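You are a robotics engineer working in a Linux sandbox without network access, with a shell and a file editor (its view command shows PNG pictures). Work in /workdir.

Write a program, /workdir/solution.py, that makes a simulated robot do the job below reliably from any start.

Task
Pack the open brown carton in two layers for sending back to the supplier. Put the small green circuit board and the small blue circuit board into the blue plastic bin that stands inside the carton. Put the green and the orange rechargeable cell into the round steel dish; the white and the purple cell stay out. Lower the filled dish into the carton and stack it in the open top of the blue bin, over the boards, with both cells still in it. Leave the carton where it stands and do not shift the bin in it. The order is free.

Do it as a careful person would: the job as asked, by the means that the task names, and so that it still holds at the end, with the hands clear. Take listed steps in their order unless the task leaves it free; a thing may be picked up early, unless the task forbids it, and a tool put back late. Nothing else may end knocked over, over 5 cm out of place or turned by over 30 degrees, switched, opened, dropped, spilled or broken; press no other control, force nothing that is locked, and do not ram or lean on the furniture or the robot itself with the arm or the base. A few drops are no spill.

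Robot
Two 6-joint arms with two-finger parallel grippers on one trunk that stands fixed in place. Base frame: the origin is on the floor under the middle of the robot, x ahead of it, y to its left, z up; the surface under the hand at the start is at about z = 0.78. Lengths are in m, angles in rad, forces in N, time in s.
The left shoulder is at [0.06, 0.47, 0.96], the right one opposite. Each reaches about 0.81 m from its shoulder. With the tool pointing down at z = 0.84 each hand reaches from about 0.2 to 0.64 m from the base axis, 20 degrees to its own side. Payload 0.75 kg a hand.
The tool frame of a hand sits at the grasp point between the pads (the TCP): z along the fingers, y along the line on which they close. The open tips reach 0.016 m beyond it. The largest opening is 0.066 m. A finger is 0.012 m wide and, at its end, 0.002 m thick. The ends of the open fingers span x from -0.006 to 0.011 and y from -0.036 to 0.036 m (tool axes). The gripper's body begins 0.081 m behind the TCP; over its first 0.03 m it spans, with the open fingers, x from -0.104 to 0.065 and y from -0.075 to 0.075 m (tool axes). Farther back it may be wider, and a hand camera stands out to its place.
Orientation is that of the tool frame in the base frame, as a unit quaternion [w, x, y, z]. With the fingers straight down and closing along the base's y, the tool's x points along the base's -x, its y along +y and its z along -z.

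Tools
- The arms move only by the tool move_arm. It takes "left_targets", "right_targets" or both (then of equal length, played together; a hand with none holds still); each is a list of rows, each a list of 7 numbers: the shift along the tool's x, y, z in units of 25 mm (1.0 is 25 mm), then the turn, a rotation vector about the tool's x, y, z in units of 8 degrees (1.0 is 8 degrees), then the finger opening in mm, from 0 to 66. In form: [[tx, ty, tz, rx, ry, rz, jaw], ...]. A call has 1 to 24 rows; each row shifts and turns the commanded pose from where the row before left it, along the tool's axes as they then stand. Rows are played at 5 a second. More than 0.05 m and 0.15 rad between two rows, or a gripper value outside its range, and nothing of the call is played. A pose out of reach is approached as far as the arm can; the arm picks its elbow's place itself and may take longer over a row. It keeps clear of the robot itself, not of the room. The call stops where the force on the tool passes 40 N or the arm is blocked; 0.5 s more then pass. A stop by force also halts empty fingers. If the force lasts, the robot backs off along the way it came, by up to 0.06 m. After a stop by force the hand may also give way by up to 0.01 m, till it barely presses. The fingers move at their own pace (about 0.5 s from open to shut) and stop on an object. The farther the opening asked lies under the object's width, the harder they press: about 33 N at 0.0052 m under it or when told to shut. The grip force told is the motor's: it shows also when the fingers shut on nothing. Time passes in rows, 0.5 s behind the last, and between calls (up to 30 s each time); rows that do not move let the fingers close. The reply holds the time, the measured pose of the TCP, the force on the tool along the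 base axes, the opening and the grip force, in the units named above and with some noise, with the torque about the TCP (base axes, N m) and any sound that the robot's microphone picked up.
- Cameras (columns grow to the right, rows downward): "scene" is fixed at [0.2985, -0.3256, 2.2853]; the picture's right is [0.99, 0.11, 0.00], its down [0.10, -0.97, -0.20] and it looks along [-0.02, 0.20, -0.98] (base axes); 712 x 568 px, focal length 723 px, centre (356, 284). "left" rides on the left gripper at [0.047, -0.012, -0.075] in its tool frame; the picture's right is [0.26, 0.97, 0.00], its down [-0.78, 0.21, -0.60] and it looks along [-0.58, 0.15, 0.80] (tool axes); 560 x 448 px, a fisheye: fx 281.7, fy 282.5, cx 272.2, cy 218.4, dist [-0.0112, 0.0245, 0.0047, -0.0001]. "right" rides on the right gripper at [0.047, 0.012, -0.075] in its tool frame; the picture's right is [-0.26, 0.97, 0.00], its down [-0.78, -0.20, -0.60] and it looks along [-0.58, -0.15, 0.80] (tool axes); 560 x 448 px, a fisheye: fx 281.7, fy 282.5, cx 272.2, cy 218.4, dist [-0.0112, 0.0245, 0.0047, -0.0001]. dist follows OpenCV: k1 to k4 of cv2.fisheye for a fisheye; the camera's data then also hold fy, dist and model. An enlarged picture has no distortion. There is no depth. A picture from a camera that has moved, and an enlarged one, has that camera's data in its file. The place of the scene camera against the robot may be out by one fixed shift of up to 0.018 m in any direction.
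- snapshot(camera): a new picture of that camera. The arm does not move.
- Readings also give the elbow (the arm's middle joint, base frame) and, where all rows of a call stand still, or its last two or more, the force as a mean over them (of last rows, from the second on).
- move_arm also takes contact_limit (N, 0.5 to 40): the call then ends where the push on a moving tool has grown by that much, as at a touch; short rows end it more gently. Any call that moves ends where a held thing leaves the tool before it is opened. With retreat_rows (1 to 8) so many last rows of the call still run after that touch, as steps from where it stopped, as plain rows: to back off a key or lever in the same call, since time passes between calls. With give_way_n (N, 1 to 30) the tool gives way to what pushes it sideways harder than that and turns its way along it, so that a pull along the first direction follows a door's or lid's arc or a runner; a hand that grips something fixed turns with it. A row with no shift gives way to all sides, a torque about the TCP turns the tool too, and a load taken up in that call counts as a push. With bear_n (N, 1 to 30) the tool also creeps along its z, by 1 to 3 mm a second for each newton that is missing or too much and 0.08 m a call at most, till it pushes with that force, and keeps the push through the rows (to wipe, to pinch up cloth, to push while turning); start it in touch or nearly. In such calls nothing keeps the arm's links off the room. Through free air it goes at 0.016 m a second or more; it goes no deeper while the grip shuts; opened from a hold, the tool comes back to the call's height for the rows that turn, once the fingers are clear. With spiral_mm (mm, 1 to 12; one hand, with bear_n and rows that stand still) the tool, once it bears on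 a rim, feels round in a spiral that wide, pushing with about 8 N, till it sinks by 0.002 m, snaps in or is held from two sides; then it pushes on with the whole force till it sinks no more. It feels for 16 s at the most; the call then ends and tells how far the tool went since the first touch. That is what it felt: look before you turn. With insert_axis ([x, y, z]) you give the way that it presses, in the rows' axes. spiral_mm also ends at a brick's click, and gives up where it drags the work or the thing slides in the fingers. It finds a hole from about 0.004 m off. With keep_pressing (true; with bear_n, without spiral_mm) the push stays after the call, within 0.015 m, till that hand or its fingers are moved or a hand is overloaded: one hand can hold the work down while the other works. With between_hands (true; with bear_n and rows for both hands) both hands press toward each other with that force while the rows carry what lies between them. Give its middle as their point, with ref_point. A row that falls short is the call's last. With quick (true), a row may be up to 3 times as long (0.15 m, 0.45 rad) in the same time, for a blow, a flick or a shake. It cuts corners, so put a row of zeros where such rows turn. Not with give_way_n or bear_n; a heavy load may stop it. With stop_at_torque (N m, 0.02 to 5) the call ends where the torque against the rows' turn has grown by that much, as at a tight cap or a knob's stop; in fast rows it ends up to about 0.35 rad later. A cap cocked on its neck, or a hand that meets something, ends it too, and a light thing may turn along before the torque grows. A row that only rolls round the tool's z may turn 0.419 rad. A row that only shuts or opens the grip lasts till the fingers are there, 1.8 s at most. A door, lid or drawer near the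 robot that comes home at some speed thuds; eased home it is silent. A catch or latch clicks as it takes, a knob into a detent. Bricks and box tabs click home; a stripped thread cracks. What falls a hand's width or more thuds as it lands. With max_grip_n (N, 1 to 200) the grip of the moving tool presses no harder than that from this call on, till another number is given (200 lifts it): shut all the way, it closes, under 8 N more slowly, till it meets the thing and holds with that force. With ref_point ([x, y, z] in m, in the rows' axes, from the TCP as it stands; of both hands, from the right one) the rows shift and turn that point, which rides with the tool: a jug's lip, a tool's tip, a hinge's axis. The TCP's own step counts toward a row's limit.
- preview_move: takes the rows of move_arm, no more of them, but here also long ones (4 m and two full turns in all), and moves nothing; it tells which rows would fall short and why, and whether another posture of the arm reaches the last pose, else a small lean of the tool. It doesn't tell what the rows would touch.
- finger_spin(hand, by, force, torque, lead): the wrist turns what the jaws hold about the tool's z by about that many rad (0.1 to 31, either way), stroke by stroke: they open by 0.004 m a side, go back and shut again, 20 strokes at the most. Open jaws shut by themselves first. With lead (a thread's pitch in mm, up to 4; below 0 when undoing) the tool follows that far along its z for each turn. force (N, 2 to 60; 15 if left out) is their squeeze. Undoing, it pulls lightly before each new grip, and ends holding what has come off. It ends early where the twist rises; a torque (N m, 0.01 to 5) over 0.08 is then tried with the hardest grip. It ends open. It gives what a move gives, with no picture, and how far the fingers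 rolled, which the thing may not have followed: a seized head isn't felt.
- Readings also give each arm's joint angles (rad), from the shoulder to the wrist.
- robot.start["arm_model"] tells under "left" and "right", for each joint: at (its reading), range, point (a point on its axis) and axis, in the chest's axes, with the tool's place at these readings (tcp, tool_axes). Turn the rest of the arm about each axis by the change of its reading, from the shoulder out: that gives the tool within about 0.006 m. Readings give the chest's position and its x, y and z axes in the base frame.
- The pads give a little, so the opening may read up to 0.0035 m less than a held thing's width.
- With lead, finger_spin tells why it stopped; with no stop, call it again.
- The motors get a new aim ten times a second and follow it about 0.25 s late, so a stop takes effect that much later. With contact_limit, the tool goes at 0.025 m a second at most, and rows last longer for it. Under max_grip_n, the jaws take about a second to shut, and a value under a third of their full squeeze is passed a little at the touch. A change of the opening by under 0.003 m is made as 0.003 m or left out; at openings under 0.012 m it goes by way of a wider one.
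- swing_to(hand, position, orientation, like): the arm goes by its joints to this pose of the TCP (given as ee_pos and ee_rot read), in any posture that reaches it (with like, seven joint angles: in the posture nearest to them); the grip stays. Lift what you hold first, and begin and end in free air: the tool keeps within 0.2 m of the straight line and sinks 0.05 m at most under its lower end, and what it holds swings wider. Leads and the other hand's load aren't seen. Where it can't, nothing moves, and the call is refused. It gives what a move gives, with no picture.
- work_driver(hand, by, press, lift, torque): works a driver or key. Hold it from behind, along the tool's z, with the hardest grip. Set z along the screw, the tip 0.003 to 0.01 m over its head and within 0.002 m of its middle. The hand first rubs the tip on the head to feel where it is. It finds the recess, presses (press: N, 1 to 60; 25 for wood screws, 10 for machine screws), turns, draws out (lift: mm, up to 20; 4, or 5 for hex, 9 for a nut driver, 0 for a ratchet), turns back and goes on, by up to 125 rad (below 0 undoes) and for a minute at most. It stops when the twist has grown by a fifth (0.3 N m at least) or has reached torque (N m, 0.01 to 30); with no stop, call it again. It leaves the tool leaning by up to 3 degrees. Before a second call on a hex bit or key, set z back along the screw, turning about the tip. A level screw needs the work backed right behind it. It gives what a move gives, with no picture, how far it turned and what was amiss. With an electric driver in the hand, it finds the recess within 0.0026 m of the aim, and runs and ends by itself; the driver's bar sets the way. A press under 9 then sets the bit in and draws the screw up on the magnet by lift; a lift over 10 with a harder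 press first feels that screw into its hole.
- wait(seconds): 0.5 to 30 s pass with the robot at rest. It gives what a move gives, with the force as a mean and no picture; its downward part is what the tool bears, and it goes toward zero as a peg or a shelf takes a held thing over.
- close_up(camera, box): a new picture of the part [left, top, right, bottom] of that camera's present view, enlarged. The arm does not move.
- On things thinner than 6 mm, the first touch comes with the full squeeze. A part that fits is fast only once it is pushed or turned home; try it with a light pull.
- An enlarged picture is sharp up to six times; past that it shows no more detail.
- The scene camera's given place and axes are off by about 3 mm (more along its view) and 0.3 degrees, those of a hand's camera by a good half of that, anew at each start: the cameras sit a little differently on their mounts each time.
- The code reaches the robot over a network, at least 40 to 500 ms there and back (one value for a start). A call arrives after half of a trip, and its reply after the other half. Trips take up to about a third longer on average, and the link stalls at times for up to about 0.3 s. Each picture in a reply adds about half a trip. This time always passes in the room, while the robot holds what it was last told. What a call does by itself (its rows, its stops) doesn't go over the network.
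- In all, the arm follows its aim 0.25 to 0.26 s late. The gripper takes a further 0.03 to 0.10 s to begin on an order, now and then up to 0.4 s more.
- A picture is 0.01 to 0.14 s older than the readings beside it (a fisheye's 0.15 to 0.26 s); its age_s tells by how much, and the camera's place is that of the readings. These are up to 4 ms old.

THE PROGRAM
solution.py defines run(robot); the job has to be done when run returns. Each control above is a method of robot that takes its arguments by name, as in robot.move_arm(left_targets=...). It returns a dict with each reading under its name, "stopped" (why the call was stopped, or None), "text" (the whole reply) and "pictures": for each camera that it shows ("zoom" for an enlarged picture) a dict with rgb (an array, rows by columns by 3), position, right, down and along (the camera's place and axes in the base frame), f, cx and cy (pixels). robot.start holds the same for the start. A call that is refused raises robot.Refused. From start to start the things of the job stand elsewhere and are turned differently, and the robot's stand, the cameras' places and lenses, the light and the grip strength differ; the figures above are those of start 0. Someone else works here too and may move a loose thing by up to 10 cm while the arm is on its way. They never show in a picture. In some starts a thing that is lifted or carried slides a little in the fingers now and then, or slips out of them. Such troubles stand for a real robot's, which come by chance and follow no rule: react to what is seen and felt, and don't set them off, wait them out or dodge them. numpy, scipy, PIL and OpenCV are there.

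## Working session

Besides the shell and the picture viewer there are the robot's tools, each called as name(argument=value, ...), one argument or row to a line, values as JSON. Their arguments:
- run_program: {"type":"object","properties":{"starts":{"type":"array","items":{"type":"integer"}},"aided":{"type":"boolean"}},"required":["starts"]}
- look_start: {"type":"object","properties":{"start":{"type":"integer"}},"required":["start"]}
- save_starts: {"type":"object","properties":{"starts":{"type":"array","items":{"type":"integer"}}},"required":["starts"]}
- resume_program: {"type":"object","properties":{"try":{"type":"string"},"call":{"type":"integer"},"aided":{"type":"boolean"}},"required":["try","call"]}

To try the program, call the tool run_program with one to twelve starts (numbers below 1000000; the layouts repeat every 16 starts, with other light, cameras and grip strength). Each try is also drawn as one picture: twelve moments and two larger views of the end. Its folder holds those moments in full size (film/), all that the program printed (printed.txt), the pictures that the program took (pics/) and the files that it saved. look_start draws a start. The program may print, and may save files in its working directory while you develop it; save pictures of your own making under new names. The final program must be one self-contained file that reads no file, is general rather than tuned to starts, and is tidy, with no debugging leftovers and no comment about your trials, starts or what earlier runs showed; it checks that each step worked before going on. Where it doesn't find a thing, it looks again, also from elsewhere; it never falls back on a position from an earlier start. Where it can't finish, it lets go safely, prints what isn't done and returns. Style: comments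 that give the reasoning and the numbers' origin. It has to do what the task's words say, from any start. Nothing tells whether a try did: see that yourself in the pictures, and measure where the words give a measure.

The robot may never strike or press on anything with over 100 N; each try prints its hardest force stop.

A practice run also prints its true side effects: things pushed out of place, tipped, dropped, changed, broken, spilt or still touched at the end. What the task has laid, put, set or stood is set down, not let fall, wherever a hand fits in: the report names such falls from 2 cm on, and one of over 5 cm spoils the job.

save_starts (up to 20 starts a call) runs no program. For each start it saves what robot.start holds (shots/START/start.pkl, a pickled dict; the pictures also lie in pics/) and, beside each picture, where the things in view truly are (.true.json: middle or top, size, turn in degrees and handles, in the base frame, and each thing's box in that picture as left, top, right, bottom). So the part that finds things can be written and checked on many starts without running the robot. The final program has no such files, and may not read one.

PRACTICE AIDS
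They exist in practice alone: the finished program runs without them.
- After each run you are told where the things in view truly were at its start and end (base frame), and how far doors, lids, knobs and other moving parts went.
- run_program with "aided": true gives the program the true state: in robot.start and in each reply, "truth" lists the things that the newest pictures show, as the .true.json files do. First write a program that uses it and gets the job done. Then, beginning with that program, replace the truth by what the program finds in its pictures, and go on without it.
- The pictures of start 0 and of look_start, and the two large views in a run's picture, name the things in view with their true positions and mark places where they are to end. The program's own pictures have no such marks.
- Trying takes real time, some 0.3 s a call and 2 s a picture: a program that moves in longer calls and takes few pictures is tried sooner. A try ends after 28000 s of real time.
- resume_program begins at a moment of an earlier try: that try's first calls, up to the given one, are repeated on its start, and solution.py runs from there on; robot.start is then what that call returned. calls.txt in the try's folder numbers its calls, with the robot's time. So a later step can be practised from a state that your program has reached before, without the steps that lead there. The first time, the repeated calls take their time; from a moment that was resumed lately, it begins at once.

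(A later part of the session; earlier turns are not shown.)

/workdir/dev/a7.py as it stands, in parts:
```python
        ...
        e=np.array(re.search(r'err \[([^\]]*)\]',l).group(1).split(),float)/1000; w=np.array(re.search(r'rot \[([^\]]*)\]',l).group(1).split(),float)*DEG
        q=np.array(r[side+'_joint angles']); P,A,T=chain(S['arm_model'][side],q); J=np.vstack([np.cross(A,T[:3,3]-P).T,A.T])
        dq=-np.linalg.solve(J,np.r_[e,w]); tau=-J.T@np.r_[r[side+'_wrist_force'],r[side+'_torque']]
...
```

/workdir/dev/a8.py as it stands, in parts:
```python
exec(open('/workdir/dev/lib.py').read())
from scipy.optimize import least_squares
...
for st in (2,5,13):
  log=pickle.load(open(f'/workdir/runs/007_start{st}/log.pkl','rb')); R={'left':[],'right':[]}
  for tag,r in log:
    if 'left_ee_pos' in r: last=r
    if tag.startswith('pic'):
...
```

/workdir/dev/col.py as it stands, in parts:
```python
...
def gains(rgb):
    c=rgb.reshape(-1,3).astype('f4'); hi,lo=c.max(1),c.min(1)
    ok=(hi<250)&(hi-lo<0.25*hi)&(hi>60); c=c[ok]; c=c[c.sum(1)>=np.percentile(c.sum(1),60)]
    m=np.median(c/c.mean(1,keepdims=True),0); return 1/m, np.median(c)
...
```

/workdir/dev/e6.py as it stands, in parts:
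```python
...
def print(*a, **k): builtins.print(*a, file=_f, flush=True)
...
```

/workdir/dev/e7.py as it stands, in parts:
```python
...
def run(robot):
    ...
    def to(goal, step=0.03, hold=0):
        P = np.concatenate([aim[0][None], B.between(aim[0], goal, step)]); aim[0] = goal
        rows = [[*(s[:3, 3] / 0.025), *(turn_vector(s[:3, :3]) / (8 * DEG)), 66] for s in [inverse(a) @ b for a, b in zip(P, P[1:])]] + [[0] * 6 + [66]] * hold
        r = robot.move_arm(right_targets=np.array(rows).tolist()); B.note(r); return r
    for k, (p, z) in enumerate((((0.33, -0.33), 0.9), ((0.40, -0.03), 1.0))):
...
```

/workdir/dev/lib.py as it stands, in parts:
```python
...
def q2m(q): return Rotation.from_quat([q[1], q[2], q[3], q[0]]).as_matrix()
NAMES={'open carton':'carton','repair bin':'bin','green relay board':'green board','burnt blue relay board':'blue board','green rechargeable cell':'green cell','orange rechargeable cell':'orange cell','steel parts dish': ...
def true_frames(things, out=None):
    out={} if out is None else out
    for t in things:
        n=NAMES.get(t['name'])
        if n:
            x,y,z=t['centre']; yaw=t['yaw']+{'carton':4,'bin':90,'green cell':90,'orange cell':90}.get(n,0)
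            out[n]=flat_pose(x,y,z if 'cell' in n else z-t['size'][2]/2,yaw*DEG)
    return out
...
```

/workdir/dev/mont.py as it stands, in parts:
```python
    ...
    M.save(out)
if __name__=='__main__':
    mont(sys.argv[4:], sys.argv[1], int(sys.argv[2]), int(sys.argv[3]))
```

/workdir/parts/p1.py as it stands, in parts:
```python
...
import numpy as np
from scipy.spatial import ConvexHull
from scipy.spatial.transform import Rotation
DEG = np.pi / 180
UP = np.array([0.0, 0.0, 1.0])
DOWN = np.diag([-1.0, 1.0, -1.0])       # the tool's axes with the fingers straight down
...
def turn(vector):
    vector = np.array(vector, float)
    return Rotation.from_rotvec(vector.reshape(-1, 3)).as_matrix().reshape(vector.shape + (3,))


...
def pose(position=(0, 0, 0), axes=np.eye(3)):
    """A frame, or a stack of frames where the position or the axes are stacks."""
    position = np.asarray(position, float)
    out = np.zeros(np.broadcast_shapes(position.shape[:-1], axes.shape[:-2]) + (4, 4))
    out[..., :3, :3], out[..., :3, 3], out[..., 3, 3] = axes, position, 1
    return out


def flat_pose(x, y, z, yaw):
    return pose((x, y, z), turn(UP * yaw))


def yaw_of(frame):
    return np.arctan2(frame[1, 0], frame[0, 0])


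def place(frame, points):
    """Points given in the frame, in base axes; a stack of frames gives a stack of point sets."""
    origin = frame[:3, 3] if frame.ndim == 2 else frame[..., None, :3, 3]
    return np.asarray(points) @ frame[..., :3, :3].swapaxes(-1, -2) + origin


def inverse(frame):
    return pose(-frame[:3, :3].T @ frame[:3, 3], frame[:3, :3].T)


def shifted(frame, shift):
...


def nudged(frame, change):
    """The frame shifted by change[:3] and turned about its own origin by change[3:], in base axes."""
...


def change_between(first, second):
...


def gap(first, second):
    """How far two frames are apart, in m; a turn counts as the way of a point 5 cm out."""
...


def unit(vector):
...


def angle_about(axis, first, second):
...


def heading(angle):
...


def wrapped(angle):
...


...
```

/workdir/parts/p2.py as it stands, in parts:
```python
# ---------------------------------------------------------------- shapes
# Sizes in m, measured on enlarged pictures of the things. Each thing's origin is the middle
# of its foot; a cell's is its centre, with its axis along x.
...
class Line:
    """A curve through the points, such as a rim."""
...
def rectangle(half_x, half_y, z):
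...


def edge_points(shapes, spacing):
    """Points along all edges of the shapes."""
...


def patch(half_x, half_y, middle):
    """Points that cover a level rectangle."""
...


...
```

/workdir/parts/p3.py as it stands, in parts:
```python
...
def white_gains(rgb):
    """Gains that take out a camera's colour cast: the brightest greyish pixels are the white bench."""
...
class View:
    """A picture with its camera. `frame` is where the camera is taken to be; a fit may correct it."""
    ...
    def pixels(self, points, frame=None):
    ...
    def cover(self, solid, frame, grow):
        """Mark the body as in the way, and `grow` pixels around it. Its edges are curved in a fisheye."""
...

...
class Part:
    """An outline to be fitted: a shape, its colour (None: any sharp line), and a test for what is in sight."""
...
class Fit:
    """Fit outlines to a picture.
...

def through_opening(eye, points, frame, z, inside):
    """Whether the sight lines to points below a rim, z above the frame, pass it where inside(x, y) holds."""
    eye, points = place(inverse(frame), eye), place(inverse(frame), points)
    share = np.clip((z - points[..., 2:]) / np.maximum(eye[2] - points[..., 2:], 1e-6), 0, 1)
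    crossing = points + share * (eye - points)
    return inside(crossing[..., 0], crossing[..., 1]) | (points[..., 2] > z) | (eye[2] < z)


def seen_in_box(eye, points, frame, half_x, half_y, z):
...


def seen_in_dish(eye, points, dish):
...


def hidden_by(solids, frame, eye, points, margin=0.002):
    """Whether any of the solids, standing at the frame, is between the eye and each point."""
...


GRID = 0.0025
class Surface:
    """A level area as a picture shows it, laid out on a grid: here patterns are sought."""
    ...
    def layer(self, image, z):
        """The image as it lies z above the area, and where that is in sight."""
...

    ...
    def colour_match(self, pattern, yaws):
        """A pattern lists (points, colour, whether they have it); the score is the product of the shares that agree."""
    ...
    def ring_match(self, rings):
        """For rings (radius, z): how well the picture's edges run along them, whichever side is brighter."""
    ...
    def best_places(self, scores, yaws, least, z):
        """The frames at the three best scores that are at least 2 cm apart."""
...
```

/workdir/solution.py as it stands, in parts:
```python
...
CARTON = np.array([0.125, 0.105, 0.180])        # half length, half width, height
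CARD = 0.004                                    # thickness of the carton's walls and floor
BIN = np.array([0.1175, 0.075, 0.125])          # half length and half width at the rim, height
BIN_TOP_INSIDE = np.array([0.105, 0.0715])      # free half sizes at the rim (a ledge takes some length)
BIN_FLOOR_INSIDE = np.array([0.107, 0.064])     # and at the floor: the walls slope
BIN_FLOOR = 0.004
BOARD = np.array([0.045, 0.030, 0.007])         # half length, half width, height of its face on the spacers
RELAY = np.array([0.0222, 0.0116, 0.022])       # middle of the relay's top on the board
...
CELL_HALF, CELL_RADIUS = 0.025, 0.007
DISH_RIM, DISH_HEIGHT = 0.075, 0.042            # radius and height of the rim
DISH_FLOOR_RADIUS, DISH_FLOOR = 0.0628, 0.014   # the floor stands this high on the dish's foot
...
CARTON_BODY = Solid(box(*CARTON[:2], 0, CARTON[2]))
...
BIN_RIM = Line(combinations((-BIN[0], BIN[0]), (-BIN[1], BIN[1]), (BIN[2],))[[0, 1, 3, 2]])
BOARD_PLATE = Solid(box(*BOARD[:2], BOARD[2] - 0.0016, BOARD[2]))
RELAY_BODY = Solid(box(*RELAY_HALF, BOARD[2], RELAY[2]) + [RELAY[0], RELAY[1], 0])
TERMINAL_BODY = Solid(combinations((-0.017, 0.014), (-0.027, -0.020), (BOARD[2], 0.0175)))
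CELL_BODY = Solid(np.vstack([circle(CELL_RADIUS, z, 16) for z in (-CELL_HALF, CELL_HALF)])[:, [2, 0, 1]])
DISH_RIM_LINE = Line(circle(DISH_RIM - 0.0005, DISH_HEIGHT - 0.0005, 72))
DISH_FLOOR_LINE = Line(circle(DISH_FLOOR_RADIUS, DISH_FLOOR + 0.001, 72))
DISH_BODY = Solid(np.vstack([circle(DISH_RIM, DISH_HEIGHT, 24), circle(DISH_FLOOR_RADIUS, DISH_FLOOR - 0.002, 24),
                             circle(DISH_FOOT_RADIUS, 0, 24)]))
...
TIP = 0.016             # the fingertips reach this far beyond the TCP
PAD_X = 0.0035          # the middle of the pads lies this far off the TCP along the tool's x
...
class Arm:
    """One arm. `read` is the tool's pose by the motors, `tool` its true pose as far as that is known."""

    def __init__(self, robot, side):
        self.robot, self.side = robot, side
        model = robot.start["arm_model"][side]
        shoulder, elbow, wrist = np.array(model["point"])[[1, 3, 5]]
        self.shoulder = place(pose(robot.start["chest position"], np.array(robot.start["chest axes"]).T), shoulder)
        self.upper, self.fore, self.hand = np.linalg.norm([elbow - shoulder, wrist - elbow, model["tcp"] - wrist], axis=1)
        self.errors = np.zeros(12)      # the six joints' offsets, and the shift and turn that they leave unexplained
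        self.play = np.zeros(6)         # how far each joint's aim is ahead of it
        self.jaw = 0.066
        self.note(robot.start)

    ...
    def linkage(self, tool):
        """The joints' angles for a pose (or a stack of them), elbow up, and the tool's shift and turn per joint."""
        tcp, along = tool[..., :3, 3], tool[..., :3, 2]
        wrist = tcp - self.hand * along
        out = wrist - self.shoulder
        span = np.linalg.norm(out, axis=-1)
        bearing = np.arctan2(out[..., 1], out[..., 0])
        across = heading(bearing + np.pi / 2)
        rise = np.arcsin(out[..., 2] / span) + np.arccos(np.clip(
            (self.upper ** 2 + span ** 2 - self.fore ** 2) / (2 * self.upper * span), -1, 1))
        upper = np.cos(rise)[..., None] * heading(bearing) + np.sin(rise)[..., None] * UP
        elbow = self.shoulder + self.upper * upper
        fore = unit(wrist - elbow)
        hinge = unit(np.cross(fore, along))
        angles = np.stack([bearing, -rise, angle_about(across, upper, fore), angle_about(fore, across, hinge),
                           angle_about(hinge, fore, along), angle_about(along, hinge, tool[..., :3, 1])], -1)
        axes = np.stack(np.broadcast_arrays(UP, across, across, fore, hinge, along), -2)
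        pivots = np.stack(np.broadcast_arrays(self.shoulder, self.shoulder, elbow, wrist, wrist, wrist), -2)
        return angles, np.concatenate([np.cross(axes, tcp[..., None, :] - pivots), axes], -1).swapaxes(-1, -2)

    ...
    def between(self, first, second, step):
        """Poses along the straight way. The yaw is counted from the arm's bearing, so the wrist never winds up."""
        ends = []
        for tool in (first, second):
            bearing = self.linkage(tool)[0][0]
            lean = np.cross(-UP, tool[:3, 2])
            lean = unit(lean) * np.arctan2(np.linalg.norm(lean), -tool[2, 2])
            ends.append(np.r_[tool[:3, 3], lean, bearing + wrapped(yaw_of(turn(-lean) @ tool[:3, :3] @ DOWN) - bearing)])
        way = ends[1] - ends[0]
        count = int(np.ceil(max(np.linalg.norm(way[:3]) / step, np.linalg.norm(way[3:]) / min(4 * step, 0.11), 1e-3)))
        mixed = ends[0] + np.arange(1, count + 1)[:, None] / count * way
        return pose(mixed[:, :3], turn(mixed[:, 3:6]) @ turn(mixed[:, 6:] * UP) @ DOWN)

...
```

View /tmp/m0.png

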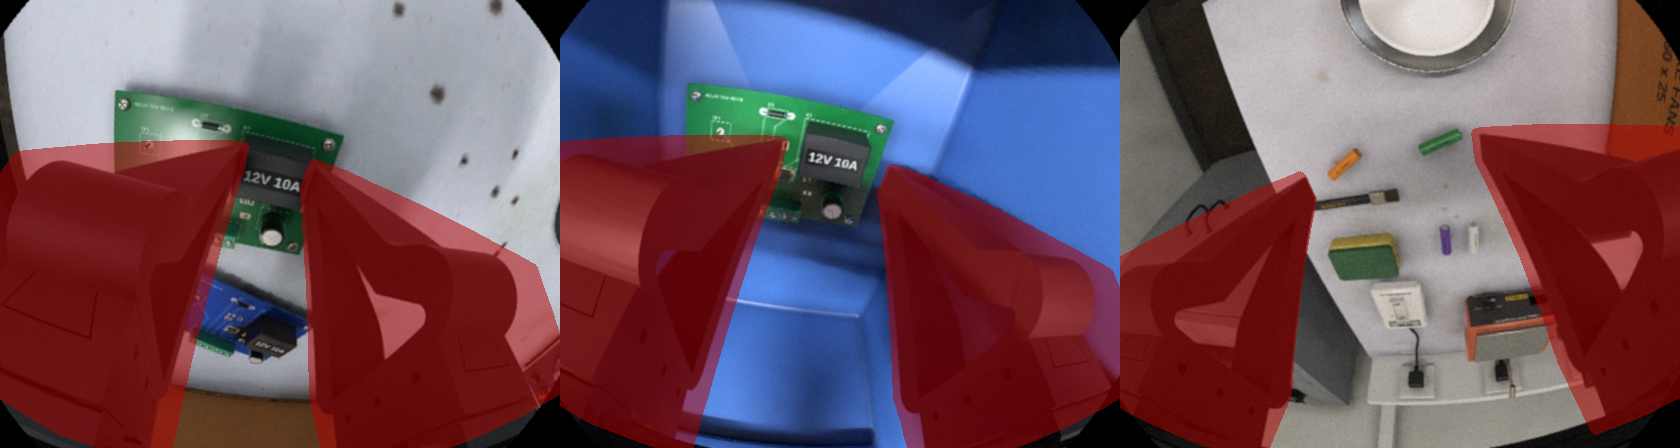

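```bash
cd /workdir; cat > parts/p4.py <<'E'


# ---------------------------------------------------------------- the arms
# The six joints, in the order used here: base, shoulder, elbow, forearm roll, wrist pitch, wrist roll.

# Friction lets a joint rest this far short of its aim, whichever way it went (commanded against read angles).
DEAD_BAND = np.array([0.15, 0.7, 0.4, 0.1, 0.1, 0.1]) * DEG
# The angles that plans keep to. They lie inside the joints' ranges, and away from the stretched elbow
# and the straight wrist, where the joints swing widely for small moves. The elbow's upper end keeps
# the hand off the arm's own base.
LOWEST = np.array([-np.pi, -2.6, 0.55, -1.3, 0.35, -2.8])
HIGHEST = np.array([np.pi, -0.2, 2.5, 1.3, 2.1, 2.8])


class Arm:
    """One arm. `read` is the tool's pose by the motors, `tool` its true pose as far as that is known."""

    def __init__(self, robot, side, errors):
        self.robot, self.side = robot, side
        model = robot.start["arm_model"][side]
        shoulder, elbow, wrist = np.array(model["point"])[[1, 3, 5]]
        self.shoulder = place(pose(robot.start["chest position"], np.array(robot.start["chest axes"]).T), shoulder)
        self.upper, self.fore, self.hand = np.linalg.norm([elbow - shoulder, wrist - elbow, model["tcp"] - wrist], axis=1)
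        self.errors = errors            # the six joints' offsets, then the shift and turn that they leave unexplained
        self.mount = None               # how the camera sits off its nominal place, once measured
        self.play = np.zeros(6)         # how far each joint's aim is ahead of it
        self.jaw = 0.066                # the opening that is asked for
        self.load = None                # the thing in the hand,
        self.held = None                # its frame in the tool's,
        self.width = None               # and the opening at which it was gripped
        self.note(robot.start)
        self.last_look = self.read

    def note(self, reply):
        w, x, y, z = reply[self.side + "_ee_rot"]
        self.read = pose(reply[self.side + "_ee_pos"], Rotation.from_quat([x, y, z, w]).as_matrix())
        self.opening = reply[self.side + "_opening"]

    def linkage(self, tool):
        """The joints' angles for a pose (or a stack of them), elbow up, and the tool's shift and turn per joint."""
        tcp, along = tool[..., :3, 3], tool[..., :3, 2]
        wrist = tcp - self.hand * along
        out = wrist - self.shoulder
        span = np.linalg.norm(out, axis=-1)
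        bearing = np.arctan2(out[..., 1], out[..., 0])
        across = heading(bearing + np.pi / 2)
        rise = np.arctan2(out[..., 2], np.hypot(out[..., 0], out[..., 1])) + np.arccos(np.clip(
            (self.upper ** 2 + span ** 2 - self.fore ** 2) / (2 * self.upper * span), -1, 1))
        upper = np.cos(rise)[..., None] * heading(bearing) + np.sin(rise)[..., None] * UP
        elbow = self.shoulder + self.upper * upper
        fore = unit(wrist - elbow)
        hinge = unit(np.cross(fore, along))
        angles = np.stack([bearing, -rise, angle_about(across, upper, fore), angle_about(fore, across, hinge),
                           angle_about(hinge, fore, along), angle_about(along, hinge, tool[..., :3, 1])], -1)
        axes = np.stack(np.broadcast_arrays(UP, across, across, fore, hinge, along), -2)
        pivots = np.stack(np.broadcast_arrays(self.shoulder, self.shoulder, elbow, wrist, wrist, wrist), -2)
        return angles, np.concatenate([np.cross(axes, tcp[..., None, :] - pivots), axes], -1).swapaxes(-1, -2)

    def error_at(self, read):
        return self.linkage(read)[1] @ self.errors[:6] + self.errors[6:]

    @property
    def tool(self):
        return nudged(self.read, self.error_at(self.read))

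    def reading_for(self, tool):
        read = tool
        for _ in range(3):
            read = nudged(tool, -self.error_at(read))
        return read

    def strain(self, tools):
        """How far the poses take the worst joint beyond the angles that plans keep to; below 0 within them."""
        angles = self.linkage(self.reading_for(tools))[0]
        return np.maximum(LOWEST - angles, angles - HIGHEST)[..., 1:].max(-1)

    def within_reach(self, path):
        """The poses, each leant towards the shoulder as little as it takes to keep the elbow bent."""
        away = np.cross(UP, unit((self.shoulder - path[:, :3, 3]) * [1, 1, 0]))
        leans = np.arange(0, 30)[:, None, None] * DEG * np.c_[0 * away, away]
        options = nudged(path, leans)
        bent = self.linkage(self.reading_for(options))[0][..., 2] >= LOWEST[2] - 0.05
        return options[bent.argmax(0), np.arange(len(path))]

    def between(self, first, second, step):
        """Poses along the straight way. The yaw is counted from the arm's bearing, so the wrist never winds up."""
        ends = []
        for tool in (first, second):
            bearing = self.linkage(tool)[0][0]
            lean = np.cross(-UP, tool[:3, 2])
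            lean = unit(lean) * np.arctan2(np.linalg.norm(lean), -tool[2, 2])
            ends.append(np.r_[tool[:3, 3], lean, bearing + wrapped(yaw_of(turn(-lean) @ tool[:3, :3] @ DOWN) - bearing)])
        way = ends[1] - ends[0]
        count = int(np.ceil(max(np.linalg.norm(way[:3]), 0.22 * np.linalg.norm(way[3:]), 1e-6) / step))
        mixed = ends[0] + np.arange(1, count + 1)[:, None] / count * way
        return pose(mixed[:, :3], turn(mixed[:, 3:6]) @ turn(mixed[:, 6:] * UP) @ DOWN)

    def follow(self, path, **options):
        """Go through the true poses, each joint aimed ahead by its dead band. Gives why it stopped, or None."""
        path = np.concatenate([self.read[None], self.reading_for(path)])
        angles, rates = self.linkage(path)
        plays = [self.play]
        for moved in wrapped(np.diff(angles, axis=0)):
            # A joint is swung through its band only for a real move, not for one as small as the arm's scatter.
            plays.append(np.clip(plays[-1] + 5 * moved, -DEAD_BAND, DEAD_BAND))
        aims = nudged(path, (rates @ np.array(plays)[..., None])[..., 0])
        rows = []
        for first, second in zip(aims, aims[1:]):
            step = change_between(np.eye(4), inverse(first) @ second)
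            parts = int(max(np.linalg.norm(step[:3]) / 0.048, np.linalg.norm(step[3:]) / 0.145)) + 1    # a row's limits
            rows += [np.r_[turn(-step[3:] * i / parts) @ step[:3] / 0.025, step[3:] / (8 * DEG)] / parts for i in range(parts)]
        stopped = self.send(rows + [np.zeros(6)], **options)
        behind = wrapped(angles[-1] - self.linkage(self.read)[0])
        self.play = np.zeros(6) if stopped else np.clip(plays[-1] + behind, -DEAD_BAND, DEAD_BAND)
        return stopped

    def send(self, rows, **options):
        for at in range(0, len(rows), 24):
            targets = [[*map(float, row), 1000 * float(self.jaw)] for row in rows[at:at + 24]]
            reply = self.robot.move_arm(**{self.side + "_targets": targets}, **options)
            self.note(reply)
            if reply["stopped"]:
                return reply["stopped"]
        return None

    def set_jaw(self, opening):
        """Open or shut the fingers with the arm at rest; they take up to a second."""
        self.jaw = opening
        self.send([np.zeros(6)] * 4)
E
cat > parts/p5.py <<'E'


# ---------------------------------------------------------------- the things of the job

def tool_axes(yaw, pitch=0.0, roll=0.0):
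    """Fingers down, turned by the yaw, then leant about the closing line (pitch) and across it (roll)."""
    yaw, pitch, roll = np.broadcast_arrays(yaw, pitch, roll)
    return turn(yaw[..., None] * UP) @ DOWN @ turn(pitch[..., None] * [0, 1, 0]) @ turn(roll[..., None] * [1, 0, 0])


def with_pads_at(points, axes, depth):
    """The tool poses at which the points lie midway between the pads, `depth` up from the fingertips."""
    return pose(points - axes @ [PAD_X, 0, TIP - depth], axes)


class Thing:
    """A loose thing. `spot` is where it was last seen ("bench", "bin", "dish", "hand" or None), `frame` how it lay."""
    rest = 0.0          # height of its origin over what it lies on

    def __init__(self, name, colour=None):
        self.name, self.colour = name, colour
        self.spot = self.frame = None
        self.points = edge_points(self.solids, 0.012)

    def distance(self, points):
        """Signed distance of points, in the thing's frame, from it."""
        raise NotImplementedError


class Board(Thing):
    """A circuit board. It is taken by its relay: held so, it hangs lowest, and the hand is too wide for the bin."""
    goal = "bin"
    solids = [BOARD_BODY, RELAY_BODY, TERMINAL_BODY]
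    depth = 0.009       # the fingertips go this far down the relay's 15 mm

    def places(self, surface, spot):
        pattern = [(np.vstack([patch(0.022, 0.020, (-0.019, 0.006, BOARD[2])),
                               patch(0.040, 0.001, (0, 0.026, BOARD[2]))]), self.colour, True),
                   (patch(0.009, 0.006, RELAY), self.colour, False)]
        if spot == "bin" and self.colour == "blue":     # blue on blue: its green terminal block tells it
            pattern.append((patch(0.012, 0.001, (-0.0015, -0.0235, 0.015)), "green", True))
        else:
            pattern.append((edge_points([rectangle(BOARD[0] + 0.006, BOARD[1] + 0.006, BOARD[2])], 0.005), self.colour, False))
        return surface.best_places(*surface.colour_match(pattern, np.arange(0, 360, 10) * DEG), 0.2, 0)

    def parts(self, in_sight, spot):
        def uncovered(eye, points, frame):
            return in_sight(eye, points) & ~hidden_by([RELAY_BODY, TERMINAL_BODY], frame, eye, points, 0.001)
        if spot == "bin" and self.colour == "blue":
            return [Part(RELAY_BODY, "dark", lambda eye, points, frame: in_sight(eye, points)),
                    Part(TERMINAL_BODY, "green", lambda eye, points, frame: in_sight(eye, points))]
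        return [Part(BOARD_PLATE, self.colour, uncovered)]

    def distance(self, points):
        return box_distance(points - UP * RELAY[2] / 2, np.r_[BOARD[:2], RELAY[2] / 2])

    # A grip's numbers: one of four sides, and the pitch.
    grip_range = [(0, 4), (-45 * DEG, 45 * DEG)]

    def grips(self, numbers):
        """Tool poses in the thing's frame, the openings to come with, and how much each grip is disliked."""
        side, pitch = np.floor(numbers[:, 0]), numbers[:, 1]
        lengthwise = side % 2 == 1
        tools = with_pads_at(RELAY - UP * self.depth / 2, tool_axes(side * np.pi / 2, pitch), self.depth / 2)
        # Crosswise, a finger must pass between the relay and a capacitor 11 mm from it.
        return tools, np.where(lengthwise, 0.043, 0.030), np.abs(pitch) / (30 * DEG) + 1.5 * ~lengthwise


class Cell(Thing):
    goal = "dish"
    solids = [CELL_BODY]
    rest = CELL_RADIUS

    def places(self, surface, spot):
        pattern = [(patch(0.020, 0.003, UP * CELL_RADIUS), self.colour, True),
                   (edge_points([rectangle(CELL_HALF + 0.008, CELL_RADIUS + 0.008, CELL_RADIUS)], 0.004), self.colour, False)]
        # Both ends look alike, so the yaws are counted round the last one known.
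        last = 0 if self.frame is None else yaw_of(inverse(surface.frame) @ self.frame)
        return surface.best_places(*surface.colour_match(pattern, last + np.arange(-90, 90, 10) * DEG), 0.3, self.rest)

    def parts(self, in_sight, spot):
        return [Part(CELL_BODY, self.colour, lambda eye, points, frame: in_sight(eye, points))]

    def distance(self, points):
        return corner_distance(np.abs(points[..., 0]) - CELL_HALF, np.hypot(points[..., 1], points[..., 2]) - CELL_RADIUS)

    # One of four sides, the pitch and the roll. Beside a wall the hand's rail has no room across the
    # cell; then the cell is taken by its ends, with the hand leaning away.
    grip_range = [(0, 4), (-45 * DEG, 45 * DEG), (-15 * DEG, 15 * DEG)]

    def grips(self, numbers):
        side, pitch = np.floor(numbers[:, 0]), numbers[:, 1]
        by_ends = side % 2 == 1
        roll = numbers[:, 2] * ~by_ends
        axes = tool_axes(side * np.pi / 2, pitch, roll)
        # The lowest corner of the shut fingertips comes to 0.5 mm over what the cell lies on.
        drop = 0.0055 * np.abs(np.sin(pitch)) + (CELL_RADIUS + 0.002) * np.abs(np.sin(roll))
        depth = (CELL_RADIUS - 0.0005 - drop) / -axes[:, 2, 2]
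        tools = shifted(with_pads_at(np.zeros(3), axes, 0), depth[:, None] * axes[:, :, 2])
        dislike = np.abs(pitch) / (30 * DEG) + np.abs(roll) / (12 * DEG) + 0.8 * by_ends
        return tools, np.where(by_ends, 0.066, 0.034), dislike


class Dish(Thing):
    """The steel dish. It is pinched by its sloping wall, the fingers leaning out along it."""
    goal = "bin"
    solids = [DISH_BODY]
    depth = 0.014       # the fingertips go this far down the wall, and stay above a cell that lies against it
    slope = 20 * DEG

    def places(self, surface, spot):
        rings = [(DISH_RIM - 0.001, DISH_HEIGHT), (DISH_FLOOR_RADIUS, DISH_FLOOR)]
        return surface.best_places(*surface.ring_match(rings), 0.2, 0)

    def parts(self, in_sight, spot):
        return [Part(DISH_RIM_LINE, None, lambda eye, points, frame: in_sight(eye, points)),
                Part(DISH_FLOOR_LINE, None, lambda eye, points, frame: in_sight(eye, points) & seen_in_dish(eye, points, frame))]

    def distance(self, points, inside=False):
        share = np.clip((points[..., 2] - DISH_FLOOR) / (DISH_HEIGHT - DISH_FLOOR), -1, 1)
        out = np.hypot(points[..., 0], points[..., 1]) - (DISH_FLOOR_RADIUS + share * (DISH_RIM - DISH_FLOOR_RADIUS))
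        return corner_distance(np.where(inside, -out - 0.001, out), points[..., 2] - DISH_HEIGHT)

    # Where on the rim, which way round the hand is, and the pitch.
    grip_range = [(-np.pi, np.pi), (0, 2), (-25 * DEG, 25 * DEG)]

    def grips(self, numbers):
        azimuth, flip, pitch = numbers[:, 0], np.floor(numbers[:, 1]), numbers[:, 2]
        axes = turn(heading(azimuth + np.pi / 2) * self.slope) @ tool_axes(azimuth + (flip - 0.5) * np.pi, pitch)
        points = (DISH_RIM - 0.0005 - self.depth / 2 * np.tan(self.slope)) * heading(azimuth) + UP * (DISH_HEIGHT - self.depth / 2)
        return with_pads_at(points, axes, self.depth / 2), np.full(len(numbers), 0.026), np.abs(pitch) / (20 * DEG)


def corner_distance(first, second):
    """Signed distance from a body, given those from two of its sides that meet at a right angle."""
    return np.hypot(np.maximum(first, 0), np.maximum(second, 0)) + np.minimum(np.maximum(first, second), 0)


def outline_distance(points, half):
    return corner_distance(np.abs(points[..., 0]) - half[..., 0], np.abs(points[..., 1]) - half[..., 1])


def box_distance(points, half):
    return corner_distance(outline_distance(points, half), np.abs(points[..., 2]) - half[2])


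# ---------------------------------------------------------------- what is known of the work place

# Standard deviations of what is unknown at first. The joints' offsets account for the "2 to 6 degrees"
# by which a hand lies off its readings; they leave about 1.5 mm and 0.4 degrees, which change with the posture.
OFFSET_SPREAD = np.array([1.5, 1.0, 1.0, 3.0, 2.5, 2.5]) * DEG
REST_SPREAD = np.array([0.002] * 3 + [0.5 * DEG] * 3)
SCENE_SPREAD = np.array([0.010] * 3 + [0.3 * DEG] * 3)
MOUNT_SPREAD = np.array([0.002] * 3 + [0.2 * DEG] * 3)
BOX_SPREAD = np.array([0.02, 0.02, 6 * DEG] * 2)                    # carton and bin, as the pattern search finds them
LYING_SPREAD = np.array([0.01, 0.01, 0.0004, 0.006, 0.006, 0.2])    # a thing that lies flat
FREE_SPREAD = np.array([0.005] * 3 + [0.15] * 3)                    # a thing that hangs in the fingers or the bin
SCENE, BOXES = slice(24, 30), slice(30, 36)
WORK_AREA = (pose((0.40, 0, BENCH)), (0.32, 0.72))                  # the part of the bench that the arms reach


class Room:
    """A Kalman filter over both arms' errors, the scene camera's error and the places of carton and bin,
    and the loose things as they were last seen."""

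    def __init__(self, robot):
        self.robot = robot
        self.gains = {camera: white_gains(picture["rgb"]) for camera, picture in robot.start["pictures"].items()}
        self.state = np.zeros(36)
        self.cov = np.diag(np.r_[OFFSET_SPREAD, REST_SPREAD, OFFSET_SPREAD, REST_SPREAD, SCENE_SPREAD, BOX_SPREAD] ** 2)
        self.arms = [Arm(robot, "left", self.state[:12]), Arm(robot, "right", self.state[12:24])]
        self.boards = [Board("green board", "green"), Board("blue board", "blue")]
        self.cells = [Cell("green cell", "green"), Cell("orange cell", "orange")]
        self.dish = Dish("dish")
        self.things = self.boards + self.cells + [self.dish]
        self.clutter = []

    @staticmethod
    def boxes_at(numbers):
        return flat_pose(*numbers[:2], BENCH, numbers[2]), flat_pose(*numbers[3:5], BENCH + CARD, numbers[5])

    @property
    def carton(self):
        return self.boxes_at(self.state[BOXES])[0]

    @property
    def bin(self):
        return self.boxes_at(self.state[BOXES])[1]

    # ------------ pictures

    def attach(self, view, base, rates):
        """Tie the view's camera to the filter: it rides on `base`, which is off by rates @ state."""
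        riding = inverse(base) @ view.frame
        view.rates = rates
        view.camera = lambda change: nudged(base, rates @ self.state + change) @ riding
        view.frame = view.camera(0)
        return view

    def scene_view(self, whole=None, around=None, half=None):
        """The scene camera's picture, or, given that, a new enlarged one that reaches `half` around a point."""
        if whole is None:
            picture = self.robot.snapshot(camera="scene")["pictures"]["scene"]
        else:
            size = half * whole.focal[0] / np.linalg.norm(around - whole.frame[:3, 3]) * whole.size / whole.size[1]
            middle = np.clip(whole.pixels(around), size, whole.size - size)
            box = [int(edge) for edge in (*(middle - size), *(middle + size))]
            picture = self.robot.close_up(camera="scene", box=box)["pictures"]["zoom"]
        view = View(picture, self.gains["scene"])
        return self.attach(view, view.frame, np.eye(36)[SCENE])

    def hand_view(self, arm):
        view = View(self.robot.snapshot(camera=arm.side)["pictures"][arm.side], self.gains[arm.side])
        camera = inverse(arm.read) @ view.frame
        fingers = [pose((0, side * arm.opening / 2, 0)) for side in FINGERS]
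        if arm.mount is None and arm.load is None:
            # Grasps hang on where the camera sits against the fingers, and the picture shows that.
            outlines = [Part(Line(FINGER_OUTLINE * [1, side, 1], closed=False), "dark") for side in FINGERS]
            fit = Fit(view, outlines, lambda x: (nudged(camera, x), fingers), MOUNT_SPREAD, 0.06)
            arm.mount = fit.x if min(fit.found) > 0.8 else None
        view.frame = camera if arm.mount is None else nudged(camera, arm.mount)
        for solid, frame in zip(FINGERS.values(), fingers):
            view.cover(solid, frame, 4)
        rows, columns = np.indices(view.blind.shape)
        view.blind[np.hypot(columns - view.centre[0], rows - view.centre[1]) > 1.12 * view.focal[0]] = 1    # the lens's rim
        view.frame = arm.read @ view.frame

        # What the joints' offsets don't explain is forgotten as the hand moves on.
        first = 12 * self.arms.index(arm)
        rest = slice(first + 6, first + 12)
        kept = np.ones(36)
        kept[rest] = 0.9 * np.exp(-gap(arm.last_look, arm.read) / 0.15)
        arm.last_look = arm.read
        self.state *= kept
        self.cov *= np.outer(kept, kept)
        self.cov[rest, rest] += np.diag((1 - kept[rest] ** 2) * REST_SPREAD ** 2)
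        rates = np.zeros((6, 36))
        rates[:, first:first + 12] = np.hstack([arm.linkage(arm.read)[1], np.eye(6)])
        return self.attach(view, arm.read, rates)

    def learn(self, view, rates, fit):
        """Take a fit into the filter, if it is plausible. Its first numbers are the change of rates @ state."""
        prior, count = rates @ self.cov @ rates.T, len(rates)
        if fit.x[:count] @ np.linalg.solve(prior, fit.x[:count]) > 40:
            return False
        gain = self.cov @ rates.T @ np.linalg.inv(prior)
        self.state += gain @ fit.x[:count]
        self.cov += gain @ (fit.cov[:count, :count] - prior) @ gain.T
        view.frame = view.camera(0)
        return True

    def sight_reach(self, view, distance):
        """The angle by which something at that distance may lie off its expected place in the view."""
        spread = np.sqrt(np.diag(view.rates @ self.cov @ view.rates.T))
        return 2.5 * np.hypot(spread[:3].max() / distance, spread[3:].max())

    # ------------ carton and bin

    def fit_boxes(self, view, reach):
        """Fit the carton's outline and the bin's rim. The bin's front is cut low, so its rim ends there."""
        def rim_in_sight(eye, points, frame):
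            return self.sight("carton")(eye, points) & (place(inverse(frame), points)[:, 0] > -0.095)

        def build(x):
            return view.camera(x[:6]), self.boxes_at(self.state[BOXES] + x[6:])

        rates = np.vstack([view.rates, np.eye(36)[BOXES]])
        parts = [Part(CARTON_BODY, "orange"), Part(BIN_RIM, "blue", rim_in_sight)]
        return rates, Fit(view, parts, build, rates @ self.cov @ rates.T, reach)

    def see_boxes(self, view):
        """Correct the camera by the carton and the bin. Whether they were seen, and where they should be."""
        rates, fit = self.fit_boxes(view, min(self.sight_reach(view, 0.2) + 0.02, 0.2))
        return sum(fit.shown) > 40 and fit.share > 0.6 and self.learn(view, rates, fit)

    def find_boxes(self, whole):
        """Find the carton by its brown rim round the blue bin, in the scene camera's picture."""
        surface = Surface(whole, *WORK_AREA, lambda eye, points: True)
        pattern = [(patch(0.06, 0.035, UP * 0.09), "blue", True), (edge_points([BIN_RIM], 0.01), "blue", True),
                   (edge_points([rectangle(*(CARTON - [CARD, CARD, 0]))], 0.01), "orange", True)]
        for frame in surface.best_places(*surface.colour_match(pattern, np.arange(-90, 90, 5) * DEG), 0.1, 0):
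            self.state[BOXES] = [*frame[:2, 3], yaw_of(frame)] * 2
            self.cov[BOXES, :] = self.cov[:, BOXES] = 0
            self.cov[BOXES, BOXES] = np.diag(BOX_SPREAD ** 2)
            view = self.scene_view(whole, frame[:3, 3] + UP * 0.12, 0.2)
            rates, fit = self.fit_boxes(view, 0.02)
            if min(fit.found) > 0.6 and self.learn(view, rates, fit):
                whole.frame = whole.camera(0)
                return True
        return False

    # ------------ loose things

    def sight(self, spot, thing=None):
        """A test for which points at the spot an eye can see."""
        def in_sight(eye, points):
            if spot == "dish":
                return seen_in_dish(eye, points, self.dish.frame) & self.sight(self.dish.spot, self.dish)(eye, points)
            if spot == "hand":
                return np.ones(points.shape[:-1], bool)
            if spot == "bench":
                seen = ~hidden_by([CARTON_BODY], self.carton, eye, points)
            else:
                seen = seen_in_box(eye, points, self.carton, *(CARTON - [CARD, CARD, 0]))
            if spot == "bin" and thing is not self.dish:
                seen &= seen_in_box(eye, points, self.bin, *BIN_TOP_INSIDE, BIN[2])
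            if thing is not self.dish and self.dish.spot in ("bench", "bin"):
                seen &= ~hidden_by(self.dish.solids, self.dish.frame, eye, points)
            return seen
        return in_sight

    def support(self, spot, thing):
        """The frame of what the thing would lie on at the spot, and the half sizes of the area to search there."""
        if spot == "bench":
            return WORK_AREA
        if spot == "dish":
            return self.dish.frame @ pose(UP * DISH_FLOOR), (0.10, 0.10)
        return self.bin @ pose(UP * (DISH_SEAT if thing is self.dish else BIN_FLOOR)), (0.17, 0.13)

    def candidates(self, view, thing, spot, around=None):
        frame, half = self.support(spot, thing)
        if around is not None and spot == "bench":
            frame, half = pose((*around[:2], BENCH)), (0.2, 0.2)    # it may have been moved by 0.1 m
        return thing.places(Surface(view, frame, half, self.sight(spot, thing)), spot)

    def locate(self, view, thing, spot, around=None, learn=True):
        """Look for the thing at the spot; where it is found, note its frame. It helps to place the camera, too."""
        parts = thing.parts(self.sight(spot, thing), spot)
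        spread = block_diag(view.rates @ self.cov @ view.rates.T * (1 if learn else 1e-6),
                            np.diag((FREE_SPREAD if (thing, spot) == (self.dish, "bin") else LYING_SPREAD) ** 2))
        for frame in self.candidates(view, thing, spot, around):
            def build(x):
                return view.camera(x[:6]), [frame @ nudged(np.eye(4), x[6:])] * len(parts)

            fit = Fit(view, parts, build, spread, 0.008 / np.linalg.norm(frame[:3, 3] - view.frame[:3, 3]))
            if sum(fit.shown) >= 12 and fit.share > 0.6 and (not learn or self.learn(view, view.rates, fit)):
                self.put_down(thing, spot, fit.frames[0])
                return True
        return False

    def put_down(self, thing, spot, frame):
        thing.spot, thing.frame = spot, frame

    def see_load(self, view, arm):
        """Measure how the thing hangs in the hand, and then mark it as in the way. Whether it was seen."""
        parts = arm.load.parts(self.sight("hand"), "hand")
        seen = False
        for swing in (0, 0.25, -0.25, 0.5, -0.5):       # it may have swung about the line between the pads
            frame = arm.tool @ pose(UP * TIP) @ pose(-turn([0, swing, 0]) @ UP * TIP, turn([0, swing, 0])) @ arm.held
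            fit = Fit(view, parts, lambda x: (view.frame, [nudged(frame, x)] * len(parts)), FREE_SPREAD, 0.08)
            seen = sum(fit.shown) >= 12 and fit.share > 0.7
            if seen:
                arm.held = inverse(arm.tool) @ fit.frames[0]
                break
        for solid in arm.load.solids:
            view.cover(solid, arm.tool @ arm.held, 6)
        return seen

    # ------------ room for the hand

    def map_clutter(self, whole):
        """Guess where other things stand: what is dark or strongly coloured on the white bench and not ours.
        One picture gives no heights, so a thing is taken to be as tall as it is wide, twice over."""
        def not_ours(eye, points):
            return ~np.any([hidden_by(solids, frame, eye, points, 0.008) for solids, frame in
                            [([CARTON_BODY], self.carton)] + [(t.solids, t.frame) for t in self.things if t.spot]], 0)

        hsv, seen = Surface(whole, WORK_AREA[0], np.add(WORK_AREA[1], 0.1), not_ours).layer(whole.hsv, 0)
        taken = seen & ((hsv[..., 2] < 0.4 * np.percentile(hsv[..., 2], 80)) | (hsv[..., 1] > 0.45))
        depth = GRID * cv2.distanceTransform(taken.astype(np.uint8), cv2.DIST_L2, 5)
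        self.clutter = [(4 * radius, GRID * cv2.distanceTransform((depth < radius).astype(np.uint8), cv2.DIST_L2, 5) - radius)
                        for radius in (0.006, 0.012, 0.022, 0.04)]

    def clutter_distance(self, points):
        cells = np.rint((points[..., :2] - WORK_AREA[0][:2, 3] + np.add(WORK_AREA[1], 0.1)) / GRID).astype(int)
        cells = np.clip(cells, 0, np.array(self.clutter[0][1].shape) - 1)
        return np.min([np.maximum(away[cells[..., 0], cells[..., 1]], points[..., 2] - BENCH - height)
                       for height, away in self.clutter], 0).min(-1)

    def clearance(self, points, tcp, ignore=()):
        """For each set of points, its least distance from carton, bin and things. A box that the TCP is
        over counts as solid outside its opening, any other as solid all through: thin walls are easily missed."""
        local = place(inverse(self.carton), points)
        inside = outline_distance(place(inverse(self.carton), tcp), CARTON)[:, None] < 0
        out = outline_distance(local, CARTON)
        least = corner_distance(np.where(inside, -out - CARD, out), local[..., 2] - CARTON[2]).min(-1)
        if inside.any() and "bin" not in ignore:
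            local = place(inverse(self.bin), points)
            half = BIN_FLOOR_INSIDE + np.clip(local[..., 2:] / BIN[2], 0, 1) * (BIN_TOP_INSIDE - BIN_FLOOR_INSIDE)
            to_bin = corner_distance(-outline_distance(local, half), local[..., 2] - BIN[2]).min(-1)
            least = np.where(inside[:, 0], np.minimum(least, to_bin), least)
        for thing in self.things:
            if thing.spot in (None, "hand") or thing in ignore or np.linalg.norm(tcp - thing.frame[:3, 3], axis=1).min() > 0.3:
                continue
            local = place(inverse(thing.frame), points)
            if thing is self.dish:
                over = np.linalg.norm(place(inverse(thing.frame), tcp)[:, None, :2], axis=-1) < DISH_RIM
                least = np.minimum(least, thing.distance(local, over).min(-1))
            else:
                least = np.minimum(least, thing.distance(local).min(-1))
        return least
E
sed -i 's/^from scipy.spatial import ConvexHull/from scipy.linalg import block_diag\nfrom scipy.spatial import ConvexHull/' parts/p1.py
cat > dev/t1.py <<'E'
exec(open('/workdir/dev/lib.py').read())
class Fake:
    def __init__(s,start): s.start=start; s.pic=start['pictures']
    def snapshot(s,camera): return {'pictures':{camera:s.pic[camera]}}
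    def close_up(s,camera,box):
        p=dict(s.pic[camera]); k=712/(box[2]-box[0]); M=np.array([[k,0,-box[0]*k],[0,k,-box[1]*k]])
        p['rgb']=cv2.warpAffine(p['rgb'],M,(712,568),flags=cv2.INTER_CUBIC); p['f']*=k; p['cx']=(p['cx']-box[0])*k; p['cy']=(p['cy']-box[1])*k
        return {'pictures':{'zoom':p}}
def err(a,b,n):
    e=change_between(b,a); y=e[5]/DEG
    if 'cell' in n: y=(y+90)%180-90
    return '%s(%.0f %.0f %.0f)'%(''.join(w[0] for w in n.split()),e[0]*1000,e[1]*1000,0 if n=='dish' else y)
if __name__=='__main__':
  for st in (2,5,13):
    log=pickle.load(open(f'/workdir/runs/007_start{st}/log.pkl','rb')); S=log[0][1]; T=true_frames(S['truth']); R=Fake(S); room=Room(R)
    sc=[r for t,r in log if t=='show'][0]; true_frames(sc['truth'],T); R.pic=sc['pictures']
    t0=time.time(); whole=room.scene_view(); ok=room.find_boxes(whole); print(st,ok,err(room.carton,T['carton'],'carton'),err(room.bin,T['bin'],'bin'),time.time()-t0)
    for th in room.things[::-1]:
        t0=time.time(); c=room.candidates(whole,th,'bench'); ok=False
        for f in c:
            ok=room.locate(room.scene_view(whole,f[:3,3],0.11),th,'bench',f[:3,3],False)
            if ok: break
        print('  ',th.name,[err(f,T[th.name],th.name) for f in c],ok and err(th.frame,T[th.name],th.name),'%.1fs'%(time.time()-t0))
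    for tag,r in log:
        if 'left_ee_pos' in r: last=r
        true_frames(r['truth'],T)
        if not tag.startswith('pic'): continue
        arm=room.arms[tag[4:]=='right']; arm.note(last); R.pic=r['pictures']; t0=time.time()
        v=room.hand_view(arm); out=[room.see_boxes(v) and err(room.carton,T['carton'],'carton')]
        for th in (room.boards if arm.side=='left' else [room.dish]+room.cells):
            out.append(room.locate(v,th,'bench',th.frame[:3,3]) and err(th.frame,T[th.name],th.name))
        if st==2 or '-v' in sys.argv: print('    ',arm.side[0],arm.tool[:3,3]*100,*out,arm.errors[:6]/DEG,arm.mount is not None,'%.1fs'%(time.time()-t0))
E
python dev/t1.py
```

```text
2 True c(8 -5 -0) b(2 -6 -0) 0.7893133163452148
   dish ['d(8 -5 0)', 'd(25 12 0)', 'd(28 -10 0)'] d(8 -5 0) 0.2s
   orange cell ['oc(4 -9 -1)', 'oc(-241 -107 -1)', 'oc(-241 -79 -1)'] oc(6 -8 0) 0.6s
   green cell ['gc(6 -8 -6)', 'gc(-162 530 24)', 'gc(-159 560 -66)'] gc(4 -7 -0) 0.5s
   blue board ['bb(11 -6 3)', 'bb(33 -1 -87)', 'bb(48 -19 -167)'] bb(9 -6 -1) 1.2s
   green board ['gb(10 -5 -0)', 'gb(10 17 90)', 'gb(-12 12 180)'] gb(8 -5 -0) 1.3s
     l [43.  28.3 90.9] False gb(6 13 -2) bb(5 4 -3) [ 0.3 -0.1  0.1 -0.8 -0.6  0.7] True 0.4s
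     l [36.8 31.5 96.2] c(4 -0 -0) False bb(6 1 -0) [ 1.  -0.2 -0.1 -1.9 -1.1 -0.5] True 0.4s
     l [42.1 25.7 93.7] False gb(6 2 0) bb(7 2 -0) [ 1.  -0.1 -0.2 -1.9 -0.9 -0.5] True 0.4s
     l [29.6 33.4 90.4] False gb(6 0 0) bb(7 1 -0) [ 0.9 -0.1 -0.2 -1.8 -0.9 -0.6] True 0.4s
     l [30.5 27.4 93.9] c(5 -0 -0) gb(5 -0 0) bb(6 -0 -0) [ 0.9 -0.1 -0.2 -1.9 -1.  -0.6] True 0.4s
     l [43.5 26.3 90.8] False gb(6 1 0) bb(7 1 -0) [ 0.9 -0.1 -0.3 -1.8 -0.9 -0.8] True 0.4s
     l [43.4 34.4 95.1] c(5 -1 -0) False bb(5 -0 -0) [ 0.8 -0.1 -0.2 -1.8 -1.  -0.8] True 0.4s
     l [31.  33.4 93.8] False gb(7 -0 0) bb(8 -0 -0) [ 0.9 -0.1 -0.2 -1.8 -1.  -0.8] True 0.4s
     l [32.8 31.1 90.6] c(5 -1 -0) False bb(5 -0 -0) [ 0.9 -0.1 -0.2 -1.9 -1.1 -0.8] True 0.4s
     l [33.2 30.  93. ] False gb(6 -1 0) bb(7 -0 -0) [ 0.9 -0.1 -0.2 -1.9 -1.1 -0.8] True 0.4s
     l [40.9 24.5 92. ] False False bb(6 -0 -0) [ 0.9 -0.1 -0.2 -1.9 -1.1 -0.8] True 0.4s
     l [27.5 24.5 90.7] False gb(6 -1 0) bb(7 -0 -0) [ 0.9 -0.1 -0.2 -1.8 -1.  -0.8] True 0.4s
     l [ 31.    8.6 101.6] c(6 -1 -0) False bb(6 -1 -0) [ 0.8 -0.1 -0.2 -1.9 -1.  -0.8] True 0.4s
     l [ 28.3   7.8 101.1] c(6 -1 -0) False False [ 0.9 -0.1 -0.2 -2.  -1.  -0.8] True 0.4s
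     l [ 28.4   8.7 103.1] c(6 -1 -0) gb(6 -1 0) bb(6 -1 -1) [ 0.8 -0.1 -0.2 -1.9 -1.  -0.8] True 0.4s
     l [ 39.4   8.7 102.5] c(6 -1 -0) False bb(-5 17 -90) [ 0.8 -0.1 -0.2 -2.  -1.1 -0.8] True 0.4s
     l [ 31.4   2.8 102.9] c(5 -1 -0) gb(5 -1 0) False [ 0.8 -0.1 -0.2 -2.  -1.  -0.8] True 0.4s
     l [ 39.7   8.2 100.1] c(5 -1 -0) False False [ 0.8 -0.1 -0.2 -2.  -1.  -0.8] True 0.4s
     l [ 30.1   4.3 102.7] c(5 -1 -0) gb(5 -1 0) False [ 0.8 -0.1 -0.2 -2.  -1.  -0.8] True 0.4s
     l [ 27.4   1.5 102.5] c(5 -2 -0) gb(5 -1 0) False [ 0.8 -0.1 -0.2 -2.  -1.  -0.8] True 0.4s
     l [ 36.    6.1 102.2] c(5 -2 -0) False bb(7 -1 0) [ 0.7 -0.1 -0.2 -2.  -1.  -0.8] True 0.4s
     l [ 28.4  -2.  101.6] c(5 -2 -0) False bb(7 -1 0) [ 0.7 -0.2 -0.2 -2.  -1.  -0.8] True 0.4s
     r [ 31.7 -30.8  90.2] False d(0 -5 0) False False [ 0.2 -0.   0.4 -0.6 -1.9 -0. ] False 0.2s
     r [ 39.7 -31.1  91.5] False d(4 -2 0) gc(1 -4 1) oc(2 0 -0) [-0.  -0.3  0.6 -0.5 -2.2  0.2] True 0.2s
     r [ 33.1 -28.8  90.7] False d(4 -3 0) False oc(3 -9 0) [ 0.2 -0.3  0.6 -0.7 -2.3  0.5] True 0.2s
     r [ 31.  -29.7  96.1] c(5 -2 -0) d(4 -3 0) gc(2 -4 0) False [ 0.3 -0.2  0.3 -0.7 -2.1  0.4] True 0.2s
     r [ 33.1 -35.1  95.4] False d(4 -2 0) False False [ 0.3 -0.1  0.3 -0.7 -2.1  0.4] True 0.2s
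     r [ 34.3 -29.2  91.6] c(5 -2 -0) d(5 -3 0) gc(2 -4 1) False [ 0.3 -0.2  0.3 -0.7 -2.1  0.4] True 0.2s
     r [ 35.7 -32.3  95.2] c(5 -2 -0) d(4 -3 0) gc(1 -5 1) oc(4 -4 0) [ 0.2 -0.2  0.3 -0.6 -2.1  0.2] True 0.2s
     r [ 32.5 -31.7  92.1] False d(5 -2 0) gc(2 -3 1) False [ 0.2 -0.2  0.3 -0.6 -2.1  0.2] True 0.2s
     r [ 35.8 -33.2  93.1] False d(5 -3 0) gc(2 -4 1) False [ 0.2 -0.2  0.3 -0.6 -2.1  0.2] True 0.2s
     r [ 30.5 -29.9  93.1] c(5 -2 -0) d(5 -4 0) gc(3 -4 0) False [ 0.3 -0.2  0.3 -0.7 -2.1  0.3] True 0.2s
     r [ 35.5 -27.7  91.9] c(5 -2 -0) d(4 -3 0) gc(2 -5 0) oc(4 -7 0) [ 0.2 -0.2  0.3 -0.6 -2.1  0.3] True 0.2s
     r [ 33.  -26.4  91.1] False d(5 -3 0) False oc(6 -8 0) [ 0.2 -0.2  0.3 -0.6 -2.1  0.3] True 0.2s
     r [ 36.3  -5.7 101.8] c(5 -1 -0) d(4 -2 0) False False [ 0.4 -0.1  0.2 -0.7 -2.1  0.5] True 0.2s
     r [ 33.5  -7.4 100.2] c(5 -1 -0) False gc(2 -5 1) False [ 0.5 -0.2  0.3 -0.8 -2.2  0.6] True 0.2s
     r [ 28.6  -8.6 101.1] c(5 -1 -0) d(5 6 0) False False [ 0.4 -0.1  0.3 -0.7 -2.2  0.5] True 0.2s
     r [ 27.2  -6.5 101. ] c(5 -1 -0) d(5 -1 0) False False [ 0.4 -0.1  0.3 -0.7 -2.2  0.5] True 0.2s
     r [ 28.4  -0.9 102.8] c(5 -1 -0) d(3 -1 0) False False [ 0.5 -0.1  0.3 -0.7 -2.2  0.6] True 0.2s
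     r [ 30.    0.1 101. ] c(5 -1 -0) False False False [ 0.4 -0.1  0.3 -0.7 -2.2  0.5] True 0.2s
     r [ 30.   -3.5 101.5] c(5 -1 -0) d(4 -1 0) False False [ 0.4 -0.1  0.3 -0.7 -2.3  0.5] True 0.2s
     r [ 32.7  -3.6 100.5] c(5 -1 -0) False False False [ 0.4 -0.1  0.3 -0.7 -2.3  0.5] True 0.2s
     r [35.3 -6.8 98.7] c(5 -1 -0) d(10 9 0) False False [ 0.5 -0.1  0.3 -0.7 -2.3  0.5] True 0.3s
     r [ 39.4  -8.2 100.6] c(5 -1 -0) d(3 -2 0) gc(5 -3 2) False [ 0.5 -0.1  0.3 -0.7 -2.2  0.5] True 0.2s
5 True c(11 4 -0) b(9 4 -0) 0.7685644626617432
   dish ['d(9 5 0)', 'd(29 25 0)', 'd(6 25 0)'] d(10 6 0) 0.2s
   orange cell ['oc(9 3 -7)', 'oc(-181 691 83)', 'oc(-179 391 83)'] oc(9 4 -0) 0.6s
   green cell ['gc(11 2 -10)', 'gc(-116 567 70)', 'gc(-89 582 -20)'] False 0.8s
   blue board ['bb(12 1 -2)', 'bb(-21 -19 168)', 'bb(-8 6 88)'] bb(12 3 -0) 1.3s
   green board ['gb(12 5 1)', 'gb(5 35 -99)', 'gb(25 32 171)'] gb(12 4 0) 1.2sTraceback (most recent call last):
  File "/workdir/dev/t1.py", line 31, in <module>
    out.append(room.locate(v,th,'bench',th.frame[:3,3]) and err(th.frame,T[th.name],th.name))
                                        ~~~~~~~~^^^^^^
TypeError: 'NoneType' object is not subscriptable
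```

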